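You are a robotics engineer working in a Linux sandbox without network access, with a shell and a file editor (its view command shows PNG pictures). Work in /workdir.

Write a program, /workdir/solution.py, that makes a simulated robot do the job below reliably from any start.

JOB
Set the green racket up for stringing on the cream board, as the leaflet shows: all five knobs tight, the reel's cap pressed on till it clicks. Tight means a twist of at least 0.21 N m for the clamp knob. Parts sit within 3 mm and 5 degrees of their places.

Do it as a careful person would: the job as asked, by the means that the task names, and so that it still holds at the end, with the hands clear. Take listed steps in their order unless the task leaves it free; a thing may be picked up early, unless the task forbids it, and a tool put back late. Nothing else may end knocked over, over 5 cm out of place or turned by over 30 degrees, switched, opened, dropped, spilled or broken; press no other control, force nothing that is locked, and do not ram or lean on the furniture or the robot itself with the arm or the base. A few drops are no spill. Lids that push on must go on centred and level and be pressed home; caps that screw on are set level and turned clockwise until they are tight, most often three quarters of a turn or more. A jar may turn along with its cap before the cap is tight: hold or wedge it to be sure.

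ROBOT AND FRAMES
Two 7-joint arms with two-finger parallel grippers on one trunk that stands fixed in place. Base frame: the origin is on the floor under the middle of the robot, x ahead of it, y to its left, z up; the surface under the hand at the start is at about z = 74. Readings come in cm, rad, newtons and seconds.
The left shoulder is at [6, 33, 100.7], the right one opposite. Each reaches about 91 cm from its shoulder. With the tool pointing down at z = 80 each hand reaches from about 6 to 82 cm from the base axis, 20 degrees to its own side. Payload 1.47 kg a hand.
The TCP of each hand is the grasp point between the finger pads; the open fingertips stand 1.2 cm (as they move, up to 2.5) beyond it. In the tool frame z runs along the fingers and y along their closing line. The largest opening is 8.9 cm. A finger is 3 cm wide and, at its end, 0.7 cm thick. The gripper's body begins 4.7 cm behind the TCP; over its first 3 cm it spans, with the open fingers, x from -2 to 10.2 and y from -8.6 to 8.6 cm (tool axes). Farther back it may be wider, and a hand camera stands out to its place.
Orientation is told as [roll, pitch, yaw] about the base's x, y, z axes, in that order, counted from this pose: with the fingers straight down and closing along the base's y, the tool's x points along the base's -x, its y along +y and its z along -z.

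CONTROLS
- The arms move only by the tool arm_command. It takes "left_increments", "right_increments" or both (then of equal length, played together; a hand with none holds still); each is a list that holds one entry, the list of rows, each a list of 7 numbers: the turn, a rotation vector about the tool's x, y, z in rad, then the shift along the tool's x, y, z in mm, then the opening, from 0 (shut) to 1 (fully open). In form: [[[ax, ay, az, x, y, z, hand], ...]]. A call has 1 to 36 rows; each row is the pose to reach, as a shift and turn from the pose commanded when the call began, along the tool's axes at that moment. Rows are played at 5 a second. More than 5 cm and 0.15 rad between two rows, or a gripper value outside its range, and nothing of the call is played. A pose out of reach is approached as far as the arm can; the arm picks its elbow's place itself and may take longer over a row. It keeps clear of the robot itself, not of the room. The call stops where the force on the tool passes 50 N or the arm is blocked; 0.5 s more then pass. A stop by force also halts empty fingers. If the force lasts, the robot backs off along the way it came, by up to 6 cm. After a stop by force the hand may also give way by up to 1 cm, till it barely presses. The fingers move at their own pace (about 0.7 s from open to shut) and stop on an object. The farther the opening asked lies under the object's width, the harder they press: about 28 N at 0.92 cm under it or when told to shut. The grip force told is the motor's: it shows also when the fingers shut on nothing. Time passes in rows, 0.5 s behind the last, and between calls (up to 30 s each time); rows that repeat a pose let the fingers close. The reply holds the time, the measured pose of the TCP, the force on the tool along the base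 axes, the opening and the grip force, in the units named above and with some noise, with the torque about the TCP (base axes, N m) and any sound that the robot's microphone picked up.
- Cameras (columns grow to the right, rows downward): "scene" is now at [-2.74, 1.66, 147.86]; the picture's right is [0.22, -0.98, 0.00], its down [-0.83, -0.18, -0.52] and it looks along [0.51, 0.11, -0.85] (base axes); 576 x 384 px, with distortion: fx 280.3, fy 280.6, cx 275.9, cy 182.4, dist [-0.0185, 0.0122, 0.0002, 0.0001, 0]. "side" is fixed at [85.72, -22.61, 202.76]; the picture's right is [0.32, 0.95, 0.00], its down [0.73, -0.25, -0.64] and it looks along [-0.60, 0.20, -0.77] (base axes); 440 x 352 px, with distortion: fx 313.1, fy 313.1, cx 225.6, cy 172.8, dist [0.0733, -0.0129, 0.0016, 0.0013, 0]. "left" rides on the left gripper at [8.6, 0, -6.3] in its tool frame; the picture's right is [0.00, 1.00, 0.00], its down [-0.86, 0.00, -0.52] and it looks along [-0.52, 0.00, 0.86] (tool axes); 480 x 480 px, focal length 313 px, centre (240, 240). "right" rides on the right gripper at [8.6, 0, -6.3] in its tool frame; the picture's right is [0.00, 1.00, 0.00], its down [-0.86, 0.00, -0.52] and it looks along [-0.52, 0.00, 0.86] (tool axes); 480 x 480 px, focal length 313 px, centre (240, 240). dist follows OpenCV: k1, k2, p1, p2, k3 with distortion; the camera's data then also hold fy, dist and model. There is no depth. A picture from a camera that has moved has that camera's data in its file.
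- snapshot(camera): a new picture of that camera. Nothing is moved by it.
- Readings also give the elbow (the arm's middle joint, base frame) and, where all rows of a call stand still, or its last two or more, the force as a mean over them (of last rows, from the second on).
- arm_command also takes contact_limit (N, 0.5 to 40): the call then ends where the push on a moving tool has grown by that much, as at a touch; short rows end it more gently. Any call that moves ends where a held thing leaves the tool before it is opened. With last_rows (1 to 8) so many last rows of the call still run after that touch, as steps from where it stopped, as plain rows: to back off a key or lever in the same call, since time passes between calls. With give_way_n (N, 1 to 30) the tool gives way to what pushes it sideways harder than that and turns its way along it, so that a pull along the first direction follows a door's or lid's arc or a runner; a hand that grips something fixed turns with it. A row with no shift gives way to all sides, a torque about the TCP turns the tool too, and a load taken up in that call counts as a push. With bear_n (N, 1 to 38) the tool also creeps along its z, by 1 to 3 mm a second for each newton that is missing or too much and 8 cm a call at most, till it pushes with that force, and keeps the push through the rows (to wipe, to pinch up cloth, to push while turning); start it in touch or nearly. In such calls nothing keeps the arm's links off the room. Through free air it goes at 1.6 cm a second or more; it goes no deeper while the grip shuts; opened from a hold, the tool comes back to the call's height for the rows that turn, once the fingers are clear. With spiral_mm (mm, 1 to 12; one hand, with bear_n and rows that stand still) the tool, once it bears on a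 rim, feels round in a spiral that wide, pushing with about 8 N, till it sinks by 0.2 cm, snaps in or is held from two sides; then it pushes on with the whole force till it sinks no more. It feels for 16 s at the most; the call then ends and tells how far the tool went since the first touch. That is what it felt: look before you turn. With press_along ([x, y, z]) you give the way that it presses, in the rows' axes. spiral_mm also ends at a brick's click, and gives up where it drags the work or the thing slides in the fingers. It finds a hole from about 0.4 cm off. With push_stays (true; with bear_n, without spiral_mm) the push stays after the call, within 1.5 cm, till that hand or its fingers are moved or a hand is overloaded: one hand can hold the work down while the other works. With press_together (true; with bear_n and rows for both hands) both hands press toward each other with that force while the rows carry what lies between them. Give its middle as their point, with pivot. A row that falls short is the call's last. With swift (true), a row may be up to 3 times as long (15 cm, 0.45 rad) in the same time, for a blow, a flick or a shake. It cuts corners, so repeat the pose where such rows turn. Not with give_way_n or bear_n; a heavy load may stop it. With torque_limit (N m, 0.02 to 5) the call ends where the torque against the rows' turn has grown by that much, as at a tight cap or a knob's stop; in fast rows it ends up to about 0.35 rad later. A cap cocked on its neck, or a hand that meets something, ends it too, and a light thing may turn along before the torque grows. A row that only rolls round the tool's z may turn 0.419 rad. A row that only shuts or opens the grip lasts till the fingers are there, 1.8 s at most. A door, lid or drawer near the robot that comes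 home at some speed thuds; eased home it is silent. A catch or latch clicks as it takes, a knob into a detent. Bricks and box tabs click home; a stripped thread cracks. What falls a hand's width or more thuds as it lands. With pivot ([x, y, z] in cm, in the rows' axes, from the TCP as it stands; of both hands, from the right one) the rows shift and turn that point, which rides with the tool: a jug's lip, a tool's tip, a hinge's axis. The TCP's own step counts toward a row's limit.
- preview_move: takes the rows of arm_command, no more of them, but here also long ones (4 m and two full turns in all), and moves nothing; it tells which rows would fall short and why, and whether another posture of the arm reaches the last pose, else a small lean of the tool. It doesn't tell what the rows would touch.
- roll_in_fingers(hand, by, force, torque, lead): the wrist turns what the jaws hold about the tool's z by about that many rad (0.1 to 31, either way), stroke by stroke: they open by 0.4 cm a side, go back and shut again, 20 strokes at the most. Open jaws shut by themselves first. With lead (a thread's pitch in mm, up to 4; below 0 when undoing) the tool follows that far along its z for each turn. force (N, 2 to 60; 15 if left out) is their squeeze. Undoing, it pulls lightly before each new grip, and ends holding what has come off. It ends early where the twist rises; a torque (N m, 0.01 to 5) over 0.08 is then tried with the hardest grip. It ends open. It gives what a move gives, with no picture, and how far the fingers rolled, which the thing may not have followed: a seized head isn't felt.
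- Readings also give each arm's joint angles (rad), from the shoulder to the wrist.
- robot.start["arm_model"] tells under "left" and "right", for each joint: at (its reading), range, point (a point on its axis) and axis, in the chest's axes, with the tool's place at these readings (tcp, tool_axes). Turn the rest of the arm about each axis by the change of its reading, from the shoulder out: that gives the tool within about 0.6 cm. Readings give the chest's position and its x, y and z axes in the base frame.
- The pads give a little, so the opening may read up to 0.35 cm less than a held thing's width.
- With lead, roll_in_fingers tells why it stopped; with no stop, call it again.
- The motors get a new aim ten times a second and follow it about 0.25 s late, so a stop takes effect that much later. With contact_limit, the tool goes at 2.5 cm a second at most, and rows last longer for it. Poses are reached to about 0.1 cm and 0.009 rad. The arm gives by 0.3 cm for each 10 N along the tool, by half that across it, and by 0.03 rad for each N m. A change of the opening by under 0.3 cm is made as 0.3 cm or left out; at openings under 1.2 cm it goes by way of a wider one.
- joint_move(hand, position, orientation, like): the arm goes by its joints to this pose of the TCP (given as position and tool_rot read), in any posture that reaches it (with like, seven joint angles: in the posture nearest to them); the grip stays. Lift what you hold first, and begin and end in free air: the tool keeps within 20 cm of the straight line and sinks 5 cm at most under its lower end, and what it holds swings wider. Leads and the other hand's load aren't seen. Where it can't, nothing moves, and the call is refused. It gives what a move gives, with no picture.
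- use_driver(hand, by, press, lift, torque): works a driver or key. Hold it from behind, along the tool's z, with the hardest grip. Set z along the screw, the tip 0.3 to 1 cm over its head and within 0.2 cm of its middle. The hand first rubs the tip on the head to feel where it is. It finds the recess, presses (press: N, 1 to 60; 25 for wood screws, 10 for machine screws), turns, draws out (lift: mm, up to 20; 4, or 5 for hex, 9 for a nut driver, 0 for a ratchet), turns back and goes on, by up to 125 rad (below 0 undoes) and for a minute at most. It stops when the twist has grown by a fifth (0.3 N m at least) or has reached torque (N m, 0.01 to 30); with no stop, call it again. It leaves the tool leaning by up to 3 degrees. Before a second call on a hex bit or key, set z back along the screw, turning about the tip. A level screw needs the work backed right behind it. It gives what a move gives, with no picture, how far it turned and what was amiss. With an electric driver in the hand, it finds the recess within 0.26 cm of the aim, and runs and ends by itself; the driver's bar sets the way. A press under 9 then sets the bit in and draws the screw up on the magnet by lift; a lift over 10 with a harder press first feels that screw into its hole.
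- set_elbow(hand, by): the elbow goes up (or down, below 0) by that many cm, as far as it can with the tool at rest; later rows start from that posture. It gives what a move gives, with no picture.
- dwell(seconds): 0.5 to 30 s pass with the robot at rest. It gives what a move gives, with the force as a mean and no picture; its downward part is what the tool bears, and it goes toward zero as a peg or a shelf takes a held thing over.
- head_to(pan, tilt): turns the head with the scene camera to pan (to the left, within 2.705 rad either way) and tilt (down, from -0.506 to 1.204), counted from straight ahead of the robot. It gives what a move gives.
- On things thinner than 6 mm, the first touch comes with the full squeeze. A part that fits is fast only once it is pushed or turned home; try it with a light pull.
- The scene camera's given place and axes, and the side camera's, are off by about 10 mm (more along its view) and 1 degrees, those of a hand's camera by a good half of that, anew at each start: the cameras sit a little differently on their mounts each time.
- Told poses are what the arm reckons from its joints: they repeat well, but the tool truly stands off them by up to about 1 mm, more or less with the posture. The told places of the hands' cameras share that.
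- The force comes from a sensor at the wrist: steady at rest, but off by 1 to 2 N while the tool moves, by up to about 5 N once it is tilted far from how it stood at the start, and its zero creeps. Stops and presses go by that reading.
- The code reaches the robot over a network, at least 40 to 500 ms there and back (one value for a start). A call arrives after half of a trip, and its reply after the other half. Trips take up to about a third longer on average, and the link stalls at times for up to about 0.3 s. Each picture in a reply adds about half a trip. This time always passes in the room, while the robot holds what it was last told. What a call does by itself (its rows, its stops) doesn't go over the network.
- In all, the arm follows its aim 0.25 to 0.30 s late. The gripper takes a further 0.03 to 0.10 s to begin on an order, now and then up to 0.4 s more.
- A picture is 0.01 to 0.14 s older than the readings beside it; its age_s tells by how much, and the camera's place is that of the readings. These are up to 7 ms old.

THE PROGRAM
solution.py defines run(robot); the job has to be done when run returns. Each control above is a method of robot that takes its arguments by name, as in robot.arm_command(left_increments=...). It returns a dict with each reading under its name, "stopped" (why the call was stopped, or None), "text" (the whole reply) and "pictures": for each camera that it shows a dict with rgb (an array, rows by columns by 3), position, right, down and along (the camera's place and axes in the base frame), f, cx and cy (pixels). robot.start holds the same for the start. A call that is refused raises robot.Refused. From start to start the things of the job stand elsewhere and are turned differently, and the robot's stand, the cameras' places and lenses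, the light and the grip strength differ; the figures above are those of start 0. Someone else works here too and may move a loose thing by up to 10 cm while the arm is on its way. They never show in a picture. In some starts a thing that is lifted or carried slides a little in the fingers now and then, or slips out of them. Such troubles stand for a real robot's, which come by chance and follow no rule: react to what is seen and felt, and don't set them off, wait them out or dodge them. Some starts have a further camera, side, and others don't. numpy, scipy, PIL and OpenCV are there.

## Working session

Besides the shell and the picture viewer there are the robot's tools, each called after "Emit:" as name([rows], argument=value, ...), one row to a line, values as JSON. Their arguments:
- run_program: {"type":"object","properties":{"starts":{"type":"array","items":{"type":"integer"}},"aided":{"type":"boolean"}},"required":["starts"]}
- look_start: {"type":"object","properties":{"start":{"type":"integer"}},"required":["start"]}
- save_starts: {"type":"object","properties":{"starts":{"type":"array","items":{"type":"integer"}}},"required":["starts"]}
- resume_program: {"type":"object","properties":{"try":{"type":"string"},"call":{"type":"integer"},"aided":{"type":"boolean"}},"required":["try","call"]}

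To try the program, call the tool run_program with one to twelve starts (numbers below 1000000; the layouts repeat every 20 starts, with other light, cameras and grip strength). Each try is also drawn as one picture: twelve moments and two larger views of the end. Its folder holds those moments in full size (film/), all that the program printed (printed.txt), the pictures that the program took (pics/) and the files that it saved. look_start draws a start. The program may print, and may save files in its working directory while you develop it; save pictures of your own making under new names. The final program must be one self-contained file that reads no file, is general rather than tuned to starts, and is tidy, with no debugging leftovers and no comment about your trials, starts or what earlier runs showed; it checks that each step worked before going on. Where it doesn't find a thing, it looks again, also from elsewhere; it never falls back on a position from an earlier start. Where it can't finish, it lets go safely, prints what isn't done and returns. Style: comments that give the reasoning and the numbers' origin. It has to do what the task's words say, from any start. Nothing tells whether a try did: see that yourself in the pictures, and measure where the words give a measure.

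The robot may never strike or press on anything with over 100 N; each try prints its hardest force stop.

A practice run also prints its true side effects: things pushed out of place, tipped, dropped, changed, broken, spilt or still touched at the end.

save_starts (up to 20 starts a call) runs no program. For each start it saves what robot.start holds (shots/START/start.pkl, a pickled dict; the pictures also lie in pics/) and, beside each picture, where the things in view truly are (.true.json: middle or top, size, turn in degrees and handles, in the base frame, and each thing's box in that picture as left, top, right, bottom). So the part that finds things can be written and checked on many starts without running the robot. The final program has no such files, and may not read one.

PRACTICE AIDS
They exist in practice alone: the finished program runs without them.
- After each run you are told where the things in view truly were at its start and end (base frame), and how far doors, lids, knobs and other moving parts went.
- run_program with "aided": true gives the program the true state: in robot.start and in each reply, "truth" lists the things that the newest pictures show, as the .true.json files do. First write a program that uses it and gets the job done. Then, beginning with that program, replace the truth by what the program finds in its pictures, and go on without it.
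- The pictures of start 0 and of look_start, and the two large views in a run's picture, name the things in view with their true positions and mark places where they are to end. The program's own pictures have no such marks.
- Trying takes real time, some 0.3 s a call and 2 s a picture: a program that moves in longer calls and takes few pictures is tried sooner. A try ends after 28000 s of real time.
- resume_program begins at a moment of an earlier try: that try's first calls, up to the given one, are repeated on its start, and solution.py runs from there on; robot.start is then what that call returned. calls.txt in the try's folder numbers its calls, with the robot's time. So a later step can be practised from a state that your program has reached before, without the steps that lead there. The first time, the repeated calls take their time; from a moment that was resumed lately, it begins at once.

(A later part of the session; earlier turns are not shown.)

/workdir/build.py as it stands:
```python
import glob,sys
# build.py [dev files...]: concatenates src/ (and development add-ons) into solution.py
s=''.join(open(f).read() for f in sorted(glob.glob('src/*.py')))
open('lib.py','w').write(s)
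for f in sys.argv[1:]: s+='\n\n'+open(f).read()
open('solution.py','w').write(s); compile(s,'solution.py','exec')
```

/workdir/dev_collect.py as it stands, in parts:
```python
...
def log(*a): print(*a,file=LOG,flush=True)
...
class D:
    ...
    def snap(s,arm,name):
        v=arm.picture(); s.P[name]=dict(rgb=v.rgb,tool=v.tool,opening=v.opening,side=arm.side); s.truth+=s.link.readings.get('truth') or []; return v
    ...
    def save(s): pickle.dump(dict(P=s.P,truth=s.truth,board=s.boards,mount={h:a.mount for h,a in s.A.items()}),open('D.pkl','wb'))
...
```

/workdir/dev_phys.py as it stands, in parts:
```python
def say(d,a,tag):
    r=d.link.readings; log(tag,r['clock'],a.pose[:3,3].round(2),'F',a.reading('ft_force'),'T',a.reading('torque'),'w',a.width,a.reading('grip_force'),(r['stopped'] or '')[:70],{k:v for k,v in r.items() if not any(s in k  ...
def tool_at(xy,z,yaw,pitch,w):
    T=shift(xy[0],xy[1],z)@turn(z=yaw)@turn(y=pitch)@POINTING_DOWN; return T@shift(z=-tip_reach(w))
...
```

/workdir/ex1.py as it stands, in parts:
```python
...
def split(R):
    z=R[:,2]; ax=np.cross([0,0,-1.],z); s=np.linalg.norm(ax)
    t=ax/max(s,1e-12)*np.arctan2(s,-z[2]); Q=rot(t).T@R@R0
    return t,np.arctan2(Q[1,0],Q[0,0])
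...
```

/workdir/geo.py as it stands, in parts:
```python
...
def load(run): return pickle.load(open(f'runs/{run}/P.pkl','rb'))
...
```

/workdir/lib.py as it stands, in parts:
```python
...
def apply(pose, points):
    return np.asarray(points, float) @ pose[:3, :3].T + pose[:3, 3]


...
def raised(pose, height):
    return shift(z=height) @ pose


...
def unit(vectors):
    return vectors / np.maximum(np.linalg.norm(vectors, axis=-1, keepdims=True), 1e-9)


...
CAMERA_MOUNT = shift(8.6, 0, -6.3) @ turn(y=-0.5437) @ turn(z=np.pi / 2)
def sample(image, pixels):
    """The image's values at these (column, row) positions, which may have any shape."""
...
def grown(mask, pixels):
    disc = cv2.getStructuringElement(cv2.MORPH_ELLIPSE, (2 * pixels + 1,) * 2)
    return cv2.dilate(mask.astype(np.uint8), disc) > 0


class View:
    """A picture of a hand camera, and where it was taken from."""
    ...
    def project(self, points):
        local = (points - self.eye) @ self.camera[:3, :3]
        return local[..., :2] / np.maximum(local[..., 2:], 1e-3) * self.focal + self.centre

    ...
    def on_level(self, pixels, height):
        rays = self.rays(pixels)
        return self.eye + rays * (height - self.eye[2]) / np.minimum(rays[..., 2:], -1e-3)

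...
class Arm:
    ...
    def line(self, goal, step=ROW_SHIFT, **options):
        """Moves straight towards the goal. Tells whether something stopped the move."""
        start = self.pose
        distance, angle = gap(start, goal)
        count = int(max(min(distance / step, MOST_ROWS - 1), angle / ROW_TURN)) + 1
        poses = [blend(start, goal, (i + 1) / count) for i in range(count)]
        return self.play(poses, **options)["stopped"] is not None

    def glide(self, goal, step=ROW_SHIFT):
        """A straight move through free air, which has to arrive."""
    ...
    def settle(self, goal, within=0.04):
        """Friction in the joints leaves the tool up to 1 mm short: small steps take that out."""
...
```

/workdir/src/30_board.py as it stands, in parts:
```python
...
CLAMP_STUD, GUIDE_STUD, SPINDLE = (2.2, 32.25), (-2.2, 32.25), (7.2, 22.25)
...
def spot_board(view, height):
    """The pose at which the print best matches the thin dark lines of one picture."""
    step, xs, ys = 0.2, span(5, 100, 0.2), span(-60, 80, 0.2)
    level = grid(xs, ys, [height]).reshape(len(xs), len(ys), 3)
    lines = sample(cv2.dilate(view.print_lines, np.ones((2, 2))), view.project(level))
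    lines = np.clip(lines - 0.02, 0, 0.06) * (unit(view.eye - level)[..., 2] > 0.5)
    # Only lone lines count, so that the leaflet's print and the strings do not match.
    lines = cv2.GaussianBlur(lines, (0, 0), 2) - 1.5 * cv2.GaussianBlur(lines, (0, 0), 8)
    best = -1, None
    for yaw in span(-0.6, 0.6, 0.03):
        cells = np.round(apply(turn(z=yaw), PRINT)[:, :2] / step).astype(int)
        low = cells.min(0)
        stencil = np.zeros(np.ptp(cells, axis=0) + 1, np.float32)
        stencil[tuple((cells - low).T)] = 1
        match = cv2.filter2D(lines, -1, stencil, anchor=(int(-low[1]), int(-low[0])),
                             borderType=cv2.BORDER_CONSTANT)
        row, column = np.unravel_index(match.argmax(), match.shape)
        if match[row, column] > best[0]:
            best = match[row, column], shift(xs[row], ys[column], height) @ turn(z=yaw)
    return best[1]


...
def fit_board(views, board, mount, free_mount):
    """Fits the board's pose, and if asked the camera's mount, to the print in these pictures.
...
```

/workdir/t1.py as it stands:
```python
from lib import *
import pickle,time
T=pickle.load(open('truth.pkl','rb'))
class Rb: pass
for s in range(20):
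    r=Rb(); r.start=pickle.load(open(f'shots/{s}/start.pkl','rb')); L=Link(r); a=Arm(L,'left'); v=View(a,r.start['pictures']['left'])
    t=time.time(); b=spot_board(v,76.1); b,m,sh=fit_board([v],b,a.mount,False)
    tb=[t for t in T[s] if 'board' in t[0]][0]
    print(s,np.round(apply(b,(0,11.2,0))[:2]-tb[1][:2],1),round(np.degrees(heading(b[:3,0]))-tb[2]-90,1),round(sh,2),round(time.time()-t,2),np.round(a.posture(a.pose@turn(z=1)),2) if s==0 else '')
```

View /workdir/v/a.png

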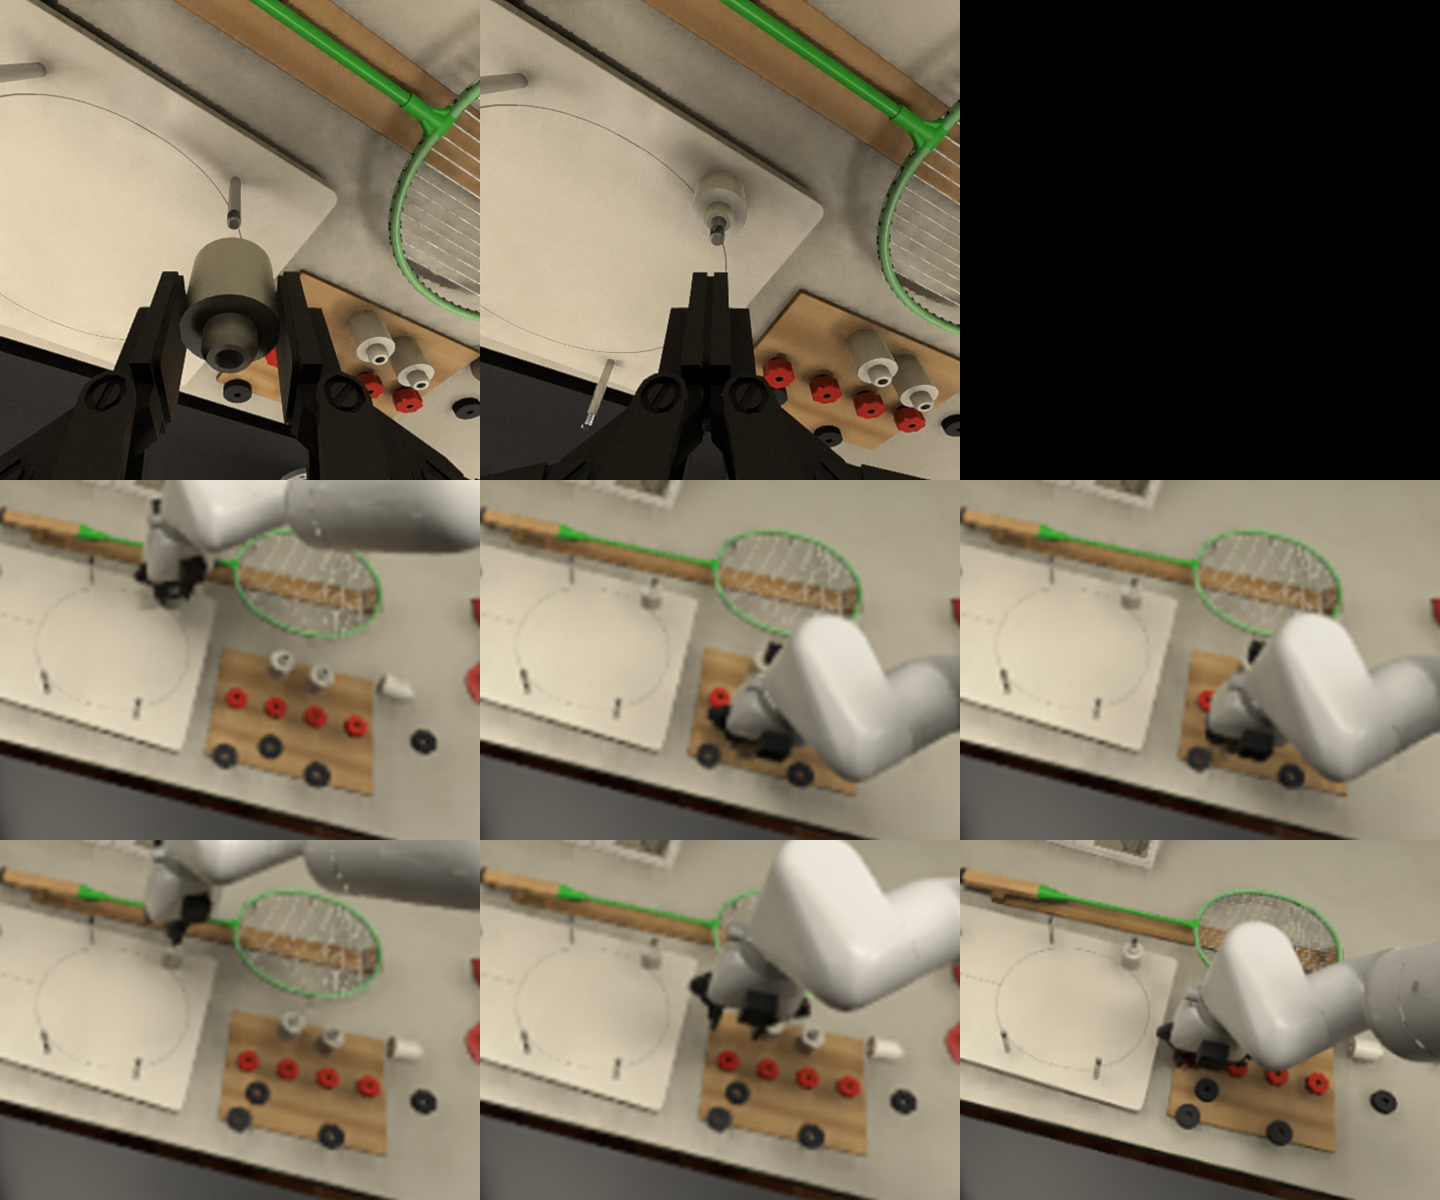

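```bash
cd /workdir; cat > dev_x.py <<'E'
def run(robot):
    st=pickle.load(open('/workdir/shots/0/start.pkl','rb')); robot.start['arm_model']=st['arm_model']
    d=D(robot); a=d.A['right']; a.opening=5.0; d.boards={}; n=[0]
    def S(tag):
        say(d,a,tag); d.snap(a,f'{n[0]}{tag}'); n[0]+=1; d.save(); log([(t['centre']) for t in d.link.readings.get('truth',[]) if 'pad' in t['name']])
    S('above'); T=tool_at((26.7,-14.9),75.0,np.pi,0,3.4)
    try:
        a.glide(raised(T,4)); S('4cm'); a.glide(raised(T,1.2)); S('1cm'); a.settle(raised(T,1.0)); S('set'); a.line(T,.5,contact_limit=6); S('down')
    except Trouble as e: log(e)
E
python3 build.py dev_collect.py dev_phys.py dev_x.py
```

```text
(no output)
```

Emit:
resume_program(try="013_start20", call=51, aided=true)

```text
start 20: the program ran to its end; ended at 82 s after 18 calls; force stops 0; side effects: cradle pad1 is still touched; picture: runs/014_start20/film.png
truly, at the start (base frame, cm): stringing board middle [37.3, 22.1, 78.3], turned -93.0 degrees; part-strung racket middle [56.5, 3.4, 77.1], turned -90.0 degrees; frame post middle [38.3, -9.1, 77.1], turned -90.0 degrees; clamp pad middle [23.8, -8.8, 75.3], turned -117.0 degrees; frame post middle [39.3, -14.8, 77.1], turned 134.0 degrees; clamp pad middle [26.7, -14.9, 75.3], turned -90.0 degrees; frame post middle [38.3, -20.7, 77.1], turned -90.0 degrees; clamp pad middle [24.3, -21.6, 75.3], turned 81.0 degrees; frame post middle [40.4, -32.7, 75.6], turned 171.0 degrees; clamp pad middle [33.4, -36.9, 74.5], turned -144.0 degrees; shaft saddle middle [56.3, 55.9, 77.0], turned -47.0 degrees; shaft bar middle [52.5, 63.0, 75.4], turned -90.0 degrees; string reel middle [29.7, 63.2, 75.5], turned 18.0 degrees; brake ring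 middle [47.4, 57.2, 75.2], turned -101.0 degrees; clamp knob middle [32.5, -9.1, 75.7], turned 90.0 degrees; clamp knob middle [32.5, -14.9, 75.7], turned 90.0 degrees
truly, at the end (base frame, cm): stringing board middle [37.3, 22.1, 78.3], turned -93.0 degrees; part-strung racket middle [56.5, 3.4, 77.1], turned -90.0 degrees; frame post middle [46.8, 3.6, 78.4], turned -61.0 degrees; clamp pad middle [23.8, -8.8, 75.3], turned -117.0 degrees; frame post middle [39.3, -14.8, 77.1], turned 134.0 degrees; clamp pad middle [28.4, -12.4, 75.3], turned -94.0 degrees; frame post middle [38.3, -20.7, 77.1], turned -90.0 degrees; clamp pad middle [24.3, -21.6, 75.3], turned 81.0 degrees; frame post middle [40.4, -32.7, 75.6], turned 171.0 degrees; clamp pad middle [33.4, -36.9, 74.5], turned -144.0 degrees; shaft saddle middle [56.3, 55.9, 77.0], turned -47.0 degrees; shaft bar middle [52.5, 63.0, 75.4], turned -90.0 degrees; string reel middle [29.7, 63.2, 75.5], turned 18.0 degrees; brake ring middle [47.4, 57.2, 75.2], turned -101.0 degrees; clamp knob middle [32.5, -9.1, 75.7], turned 90.0 degrees; clamp knob middle [32.5, -14.9, 75.7], turned 90.0 degrees
```

```bash
cd /workdir; cat runs/014*/log.txt; cat > mont.py <<'E'
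import sys,pickle,numpy as np,cv2,glob
# usage: mont.py run cols scale names...   (prefix* allowed)
run,cols,sc=sys.argv[1],int(sys.argv[2]),float(sys.argv[3])
P=pickle.load(open(f'runs/{run}/D.pkl','rb'))['P']
names=[n for a in sys.argv[4:] for n in P if n.startswith(a)] or list(P)
ims=[]
for n in names:
    im=P[n]['rgb'][::-1,::-1,::-1].copy()
    im=cv2.resize(im,None,fx=sc,fy=sc,interpolation=cv2.INTER_AREA if sc<1 else cv2.INTER_CUBIC)
    cv2.putText(im,n,(5,im.shape[0]-8),0,0.6,(0,255,255),1); ims.append(im)
while len(ims)%cols: ims.append(ims[0]*0)
cv2.imwrite('v/a.png',np.vstack([np.hstack(ims[i:i+cols]) for i in range(0,len(ims),cols)]))
E
python3 mont.py 014_start20 3 0.8
```

```text
above 68.1 [ 26.69 -14.95  89.33] F [0.1 0.  0.4] T [0.   0.02 0.  ] w 5.0 0.1  {'arm_model': {'left': {'at': [1.43606, -0.67684, -0.85765, 2.20837, -0.49899, 1.43449, -2.36457], 'range': [[-3.05433, 3.05433], [-2.02458, 2.05949], [-3.05433, 3.05433], [-0.05236, 3.15905], [-3.05433, 3.05433], [-1.65806, 3.10669], [-3.05433, 3.05433]], 'point': [[6.0, 33.0, 0.0], [6.0, 33.0, 0.0], [3.53, 51.19, 22.84], [7.83, 49.07, 24.99], [35.31, 27.31, 27.12], [35.31, 27.31, 27.12], [40.74, 21.98, 17.43]], 'axis': [[0.0, 0.0, -1.0], [0.9909, 0.1344, 0.0], [0.0842, -0.6207, -0.7795], [0.569, 0.6722, -0.4738], [-0.7074, 0.6938, 0.1348], [0.7003, 0.7139, 0.0004], [-0.0011, 0.0005, 1.0]], 'slides': [False, False, False, False, False, False, False], 'tcp': [40.76, 21.97, 2.45], 'tool_axes': [[-1.0, -0.0013, -0.0011], [-0.0013, 1.0, -0.0005], [0.0011, -0.0005, -1.0]]}, 'right': {'at': [0.8238, -0.307, -0.17279, 2.01341, -0.05253, 1.43134, -2.4754], 'range': [[-3.05433, 3.05433], [-2.02458, 2.05949], [-3.05433, 3.05433], [-0.05236, 3.15905], [-3.05433, 3.05433], [-1.65806, 3.10669], [-3.05433, 3.05433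]], 'point': [[6.0, -33.0, 0.0], [6.0, -33.0, 0.0], [-0.02, -39.5, 27.93], [4.0, -36.49, 29.49], [31.76, -15.18, 32.39], [31.76, -15.18, 32.39], [37.73, -10.49, 22.69]], 'axis': [[0.0, 0.0, 1.0], [-0.7337, 0.6794, 0.0], [-0.2053, -0.2217, 0.9533], [-0.6114, 0.7896, 0.052], [0.7785, 0.612, -0.1393], [-0.618, 0.7862, -0.0001], [-0.0001, -0.0002, -1.0]], 'slides': [False, False, False, False, False, False, False], 'tcp': [37.73, -10.49, 7.71], 'tool_axes': [[-1.0, 0.0, 0.0001], [0.0, 1.0, -0.0002], [-0.0001, -0.0002, -1.0]]}}}
[[23.8, -8.8, 75.3], [26.7, -14.9, 75.3], [24.3, -21.6, 75.3], [33.4, -36.9, 74.5]]
4cm 70.3 [ 26.62 -14.97  81.37] F [-0.1  0.4  0.2] T [-0.05 -0.01  0.  ] w 5.0 0.1  {}
[[23.8, -8.8, 75.3], [28.4, -12.4, 75.3], [24.3, -21.6, 75.3], [33.4, -36.9, 74.5]]
1cm 72.4 [ 26.73 -14.83  78.73] F [-0.2  0.4  0.3] T [-0.05 -0.04  0.  ] w 5.0 0.0  {}
[[23.8, -8.8, 75.3], [28.4, -12.4, 75.3], [24.3, -21.6, 75.3], [33.4, -36.9, 74.5]]
set 77.8 [ 26.78 -14.85  78.51] F [-0.1  0.3  0.3] T [-0.05 -0.01 -0.01] w 5.0 0.0  {}
[[23.8, -8.8, 75.3], [28.4, -12.4, 75.3], [24.3, -21.6, 75.3], [33.4, -36.9, 74.5]]
down 80.3 [ 26.74 -14.88  78.07] F [-0.1  0.3  0.5] T [-0.04 -0.02  0.  ] w 5.0 0.3 stopped in row 3 (right hand): the force on the tool changed by as muc {}
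[[23.8, -8.8, 75.3], [28.4, -12.4, 75.3], [24.3, -21.6, 75.3], [33.4, -36.9, 74.5]]
```

View /workdir/v/a.png

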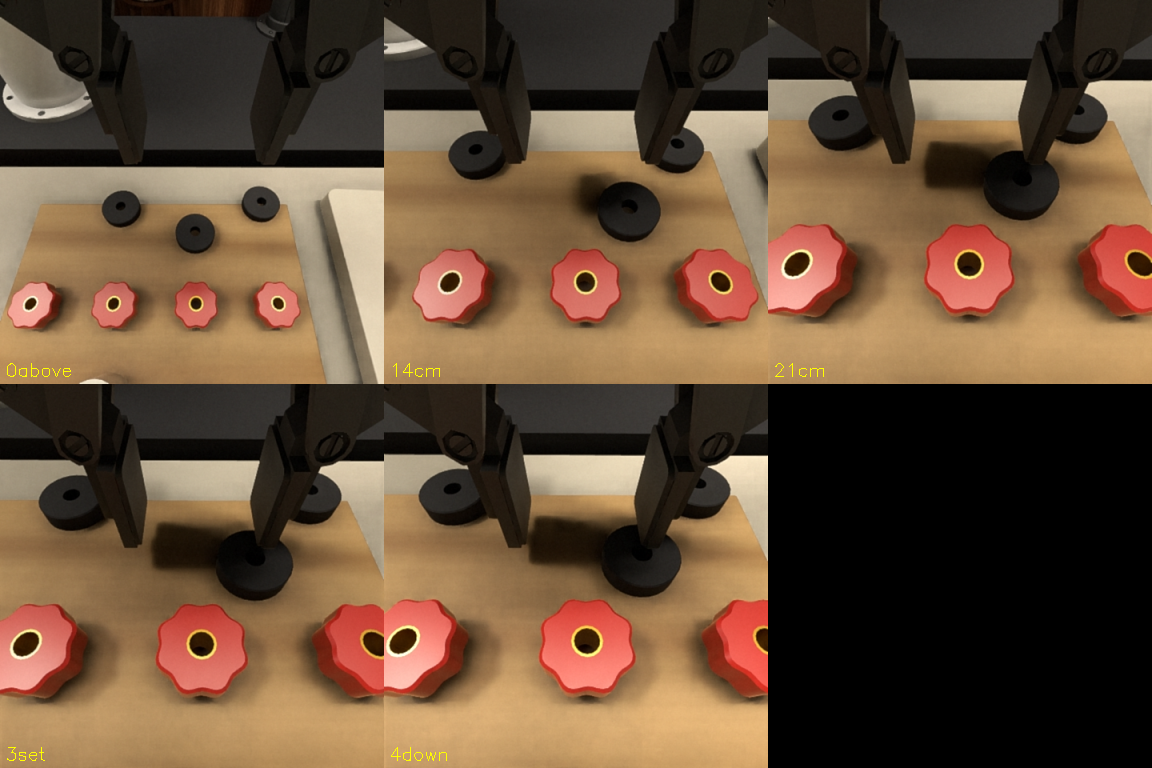

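```bash
cd /workdir; cat > dl.py <<'E'
from lib import *
import pickle,time,glob
np.set_printoptions(precision=2,suppress=True,linewidth=170)
TR=pickle.load(open('/workdir/truth.pkl','rb'))
def mkview(p,mount):
    v=View.__new__(View); v.rgb=p['rgb']; v.focal=313.4; v.centre=np.array([239.5,239.5]); v.tool=p['tool']; v.camera=v.tool@mount; v.opening=p['opening']; return v
def load(run):
    D=pickle.load(open(f'/workdir/runs/{run}/D.pkl','rb')); D['V']={n:mkview(p,D['mount'][p['side']]) for n,p in D['P'].items()}; return D
def show(ims,cols,sc=1):
    ims=[np.ascontiguousarray(i) for i in ims]
    if sc!=1: ims=[cv2.resize(i,None,fx=sc,fy=sc,interpolation=cv2.INTER_AREA if sc<1 else cv2.INTER_CUBIC) for i in ims]
    while len(ims)%cols: ims.append(ims[0]*0)
    cv2.imwrite('/workdir/v/a.png',np.vstack([np.hstack(ims[i:i+cols]) for i in range(0,len(ims),cols)])[...,::-1])
def grey(a,k=1): return np.repeat(np.clip(a*k*255,0,255).astype(np.uint8)[...,None],3,2)
E
python3 - <<'E'
from dl import *
D=load('013_start60'); v=mkview(D['P']['first'],CAMERA_MOUNT); E=load('013_start1'); w=E['V']['first']
show([v.rgb,grey(v.print_lines,10),w.rgb,grey(w.print_lines,10)],4,.8)
E
```

```text
(no output)
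```

View /workdir/v/a.png

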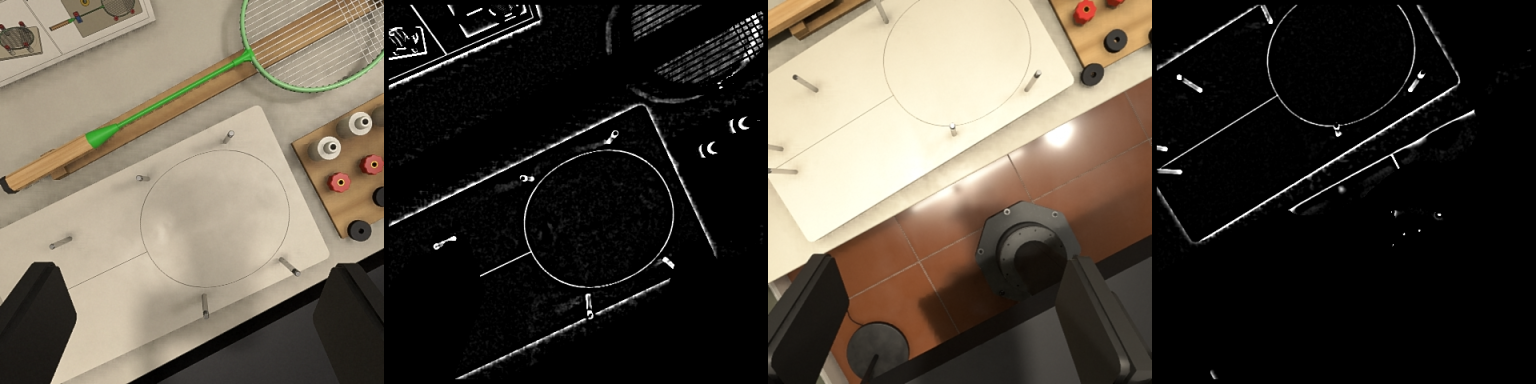

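```bash
cd /workdir; python3 - <<'E'
s=open('src/30_board.py').read()
a=s.index("    lines = sample(cv2.dilate"); b=s.index("    best = -1, None")
s=s[:a]+"""    lines = sample(grown(view.print_lines > 0.035, 1).astype(np.float32), view.project(level))
    lines = grown((lines > 0.5) & (unit(view.eye - level)[..., 2] > 0.5), 1).astype(np.float32)
    # Only lone lines count, so that the leaflet's print and the strings do not match.
    lines = cv2.GaussianBlur(lines, (0, 0), 1) - cv2.GaussianBlur(lines, (0, 0), 8)
"""+s[b:]
open('src/30_board.py','w').write(s)
E
python3 build.py; python3 t1.py | awk '{printf "%s; ",$0}'; python3 - <<'E'
from dl import *
for r in sorted(glob.glob('runs/013_*/D.pkl')):
    D=load(r.split('/')[1]); v=mkview(D['P']['first'],CAMERA_MOUNT); b,_,sh=fit_board([v],spot_board(v,76.1),CAMERA_MOUNT,False); print(r[9:16],b[:2,3],round(sh,2),end='; ')
ims=[]
for s in (5,15,16,14):
    D=load(f'013_start{s}'); ims+=[D['V'][n].rgb[::-1,::-1] for n in ('rs0','rs2','rs3','ls2')]
show(ims,4,.9)
E
```

```text
0 [-0.1  0.6] 0.6 0.73 0.78 [ 0.31 -0.39  0.    2.24 -0.    1.29  2.45]; 1 [ 0.1 -0.2] -0.8 0.83 0.64 ; 2 [ 0.7 -0.2] 0.3 0.94 0.65 ; 3 [-0.2  0.3] 0.0 0.98 0.63 ; 4 [-0.5 -0.6] -0.3 0.7 0.63 ; 5 [0.4 0. ] 0.6 0.79 0.63 ; 6 [ 0.3 -0.4] 0.5 1.0 0.65 ; 7 [ 0.3 -0.4] 0.4 0.4 0.62 ; 8 [0.3 0.4] 0.2 0.67 0.63 ; 9 [62.2 15. ] 1.1 0.47 0.65 ; 10 [0.6 0.1] 0.2 0.65 0.64 ; 11 [ 0.9 -0.3] 0.7 0.96 0.65 ; 12 [0.  0.8] 0.1 1.0 0.66 ; 13 [ 1.2 -0.1] 0.1 0.99 0.66 ; 14 [0.8 0.1] -0.0 0.7 0.64 ; 15 [1.4 0.3] -0.5 0.98 0.63 ; 16 [0.2 0. ] -0.5 0.78 0.65 ; 17 [-0.2 -0.2] 1.2 0.33 0.64 ; 18 [-0.1 -0.3] 0.3 0.77 0.66 ; 19 [ 0.3 -1. ] -0.0 0.82 0.78 ; start0/ [36.27 10.22] 0.87; start1/ [61.14  1.78] 0.79; start14 [58.43  2.13] 0.98; start15 [44.07  6.89] 0.99; start16 [46.65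 11.08] 0.98; start19 [63.82  2.69] 0.74; start40 [36.65 10.76] 0.87; start5/ [45.55 -2.8 ] 1.0; start6/ [42.15 12.33] 0.86; start60 [36.28 10.87] 0.87; start9/ [34.13  6.44] 0.87; 
```

View /workdir/v/a.png

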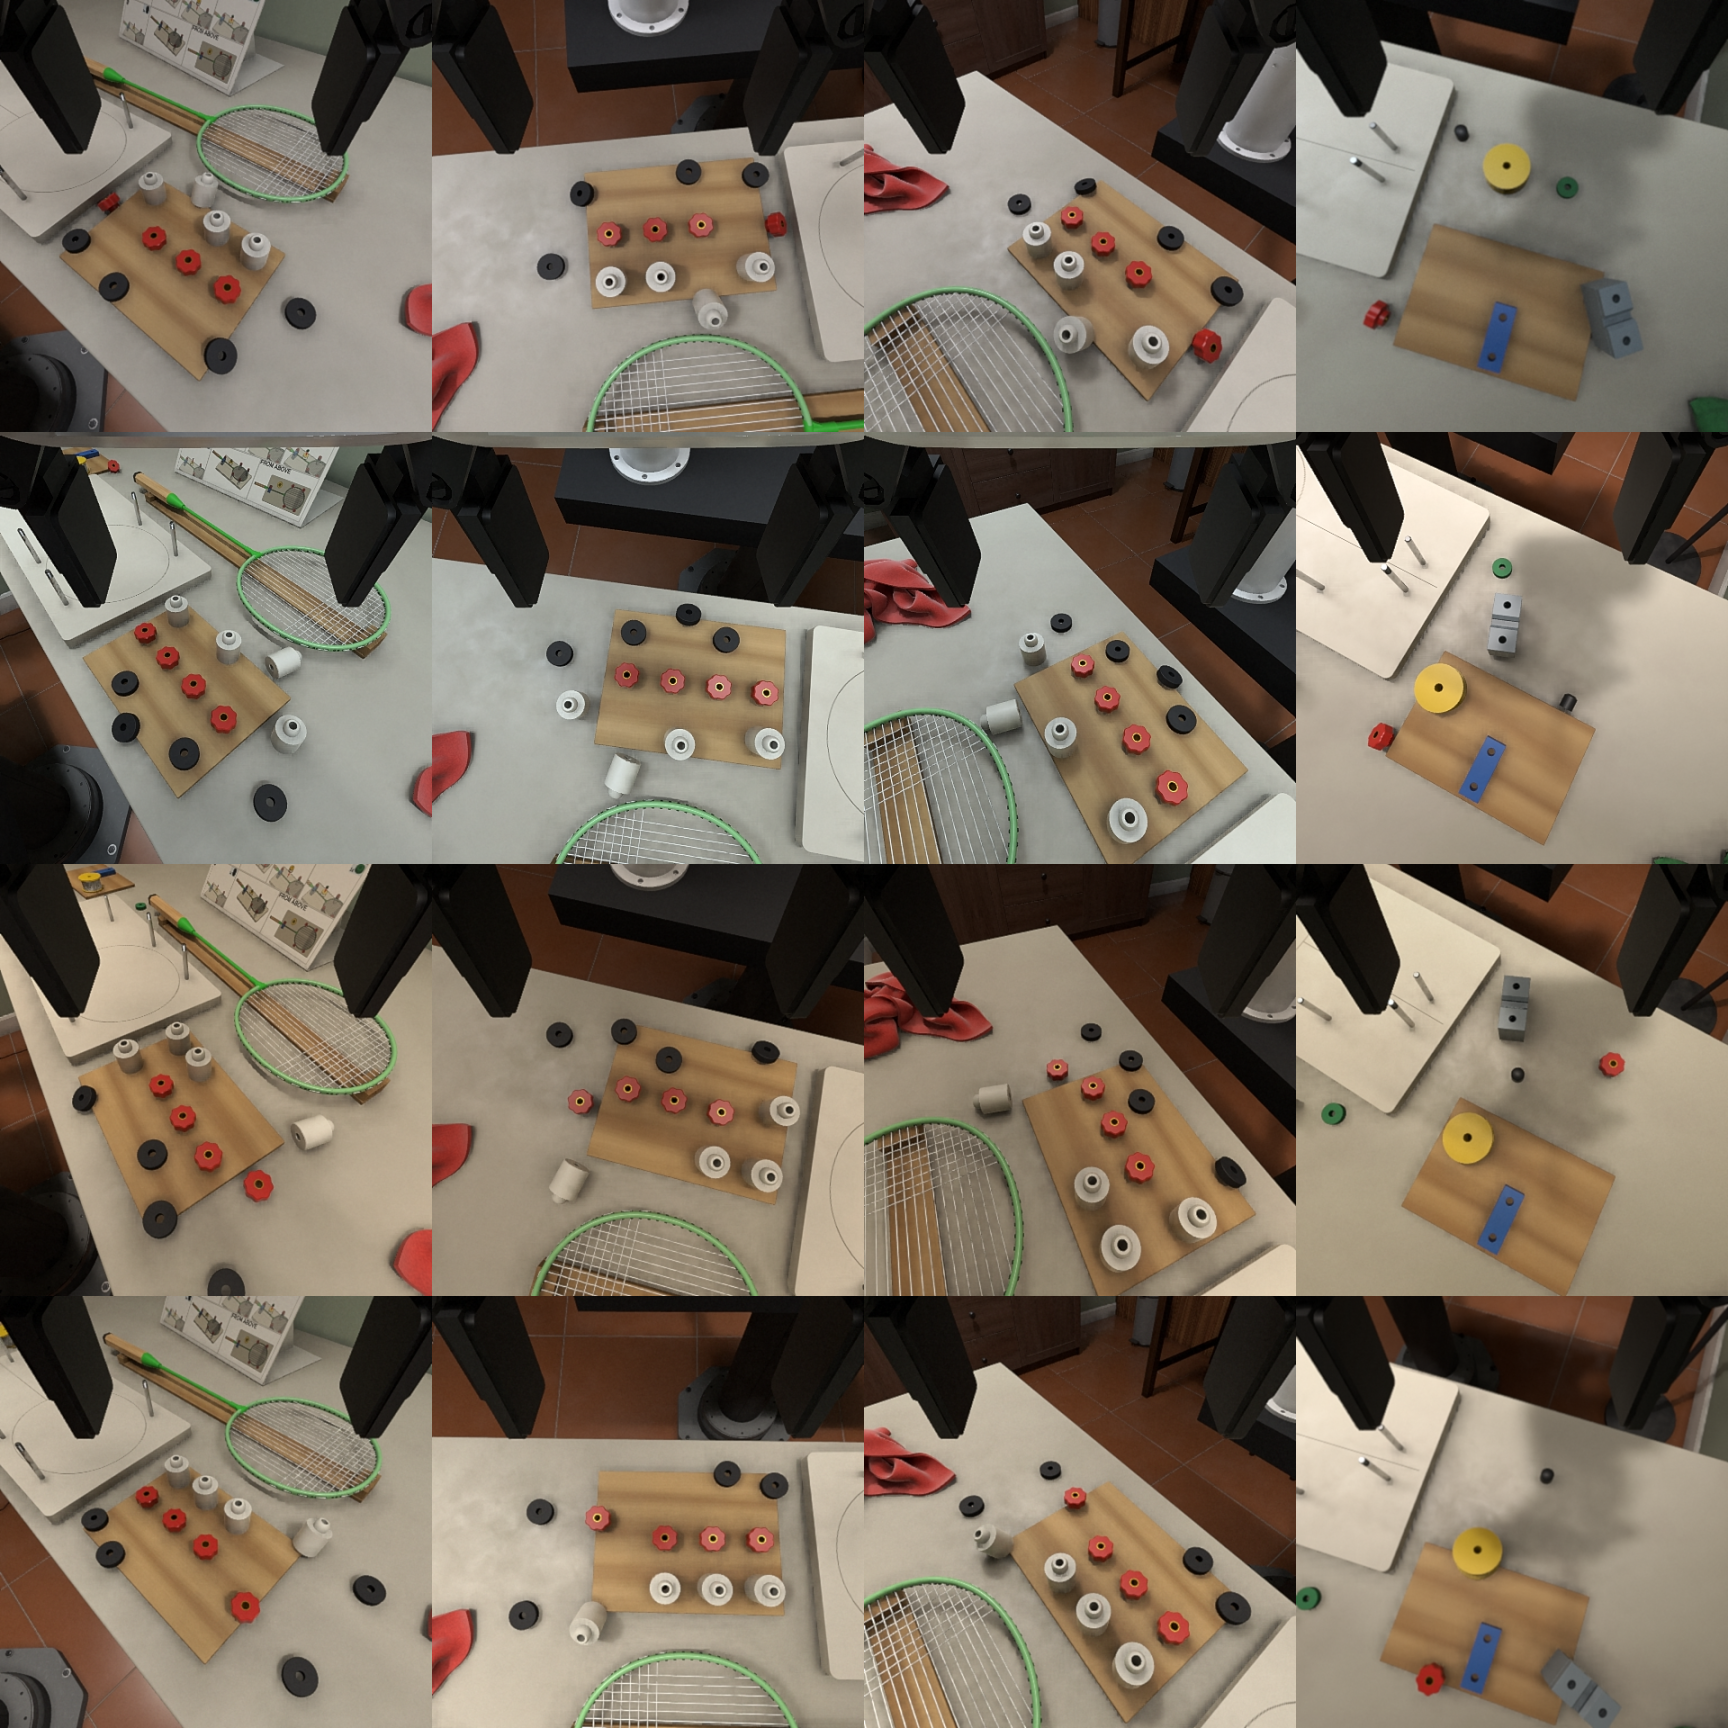

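```bash
cd /workdir; cat >> dl.py <<'E'
def crop(v,p,half,size=240,pts=None,up=True):
    p=np.array(p,float); c=v.project(p); k=half*v.focal/((p-v.eye)@v.camera[:3,2]); s=size/(2*k)
    M=np.array([[s,0,size/2-s*c[0]],[0,s,size/2-s*c[1]]]); im=cv2.warpAffine(v.rgb,M,(size,size),flags=cv2.INTER_CUBIC)
    if up is not True: im=(255*(im/255.)**up).astype(np.uint8)
    if pts is not None:
        for u in v.project(pts)@M[:,:2].T+M[:,2]: cv2.circle(im,(int(u[0]*4),int(u[1]*4)),3,(255,0,255),-1,cv2.LINE_AA,2)
    return im[::-1,::-1]
E
python3 - <<'E'
from dl import *
D=load('013_start0'); b=D['board']['left']; p=apply(b,(*SPINDLE,4.2)); V=D['V']; print(list(V))
ims=[crop(V[n],p,3.3,300,up=.6) for n in ('capv0','capv1','capw0')]+[crop(V[n],apply(V[n].tool,(0,0,2)),3.3,300,up=.6) for n in('cap_hover','cap_in','reel_hover')]
D=load('013_start15'); V=D['V']; v=V['ls2']; 
for uv,z in (((479-(1568-1296)/.9,479-(702-432)/.9),75),((479-(1380-1296)/.9,479-(737-432)/.9),75.3)):
    p=v.on_level(np.array(uv),z); print(p); ims+=[crop(V[f'ls{i}'],p,2.6,300,up=.6) for i in range(5)]+[crop(V['lr0'],p,2.6,300,up=.6)]
D=load('013_start5'); V=D['V']; p=V['ls2'].on_level(np.array((479-(1461-1296)/.9,479-132/.9)),75); ims+=[crop(V[f'ls{i}'],p,2.6,300,up=.6) for i in range(3)]
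print([n for n in V if 'c' in n]); D=load('013_start9'); V=D['V']; ims+=[crop(V[n],(31.4,-38.1,75.5),2.6,300,up=.6) for n in V if n.startswith('rc1')]
show(ims,6)
E
```

```text
['first', 'lb0', 'lb1', 'lb2', 'lb3', 'lb4', 'lb5', 'reel_hover', 'ring_hover', 'cap_hover', 'cap_in', 'capv0', 'capv1', 'capw0']
[51.6  64.36 75.  ]
[65.97 45.31 75.3 ]
['lc1_0', 'lc1_1', 'lc1_2', 'rc1_0', 'rc1_1', 'rc1_2', 'rc2_0', 'rc2_1', 'rc2_2', 'rc3_0', 'rc3_1', 'rc3_2']
```

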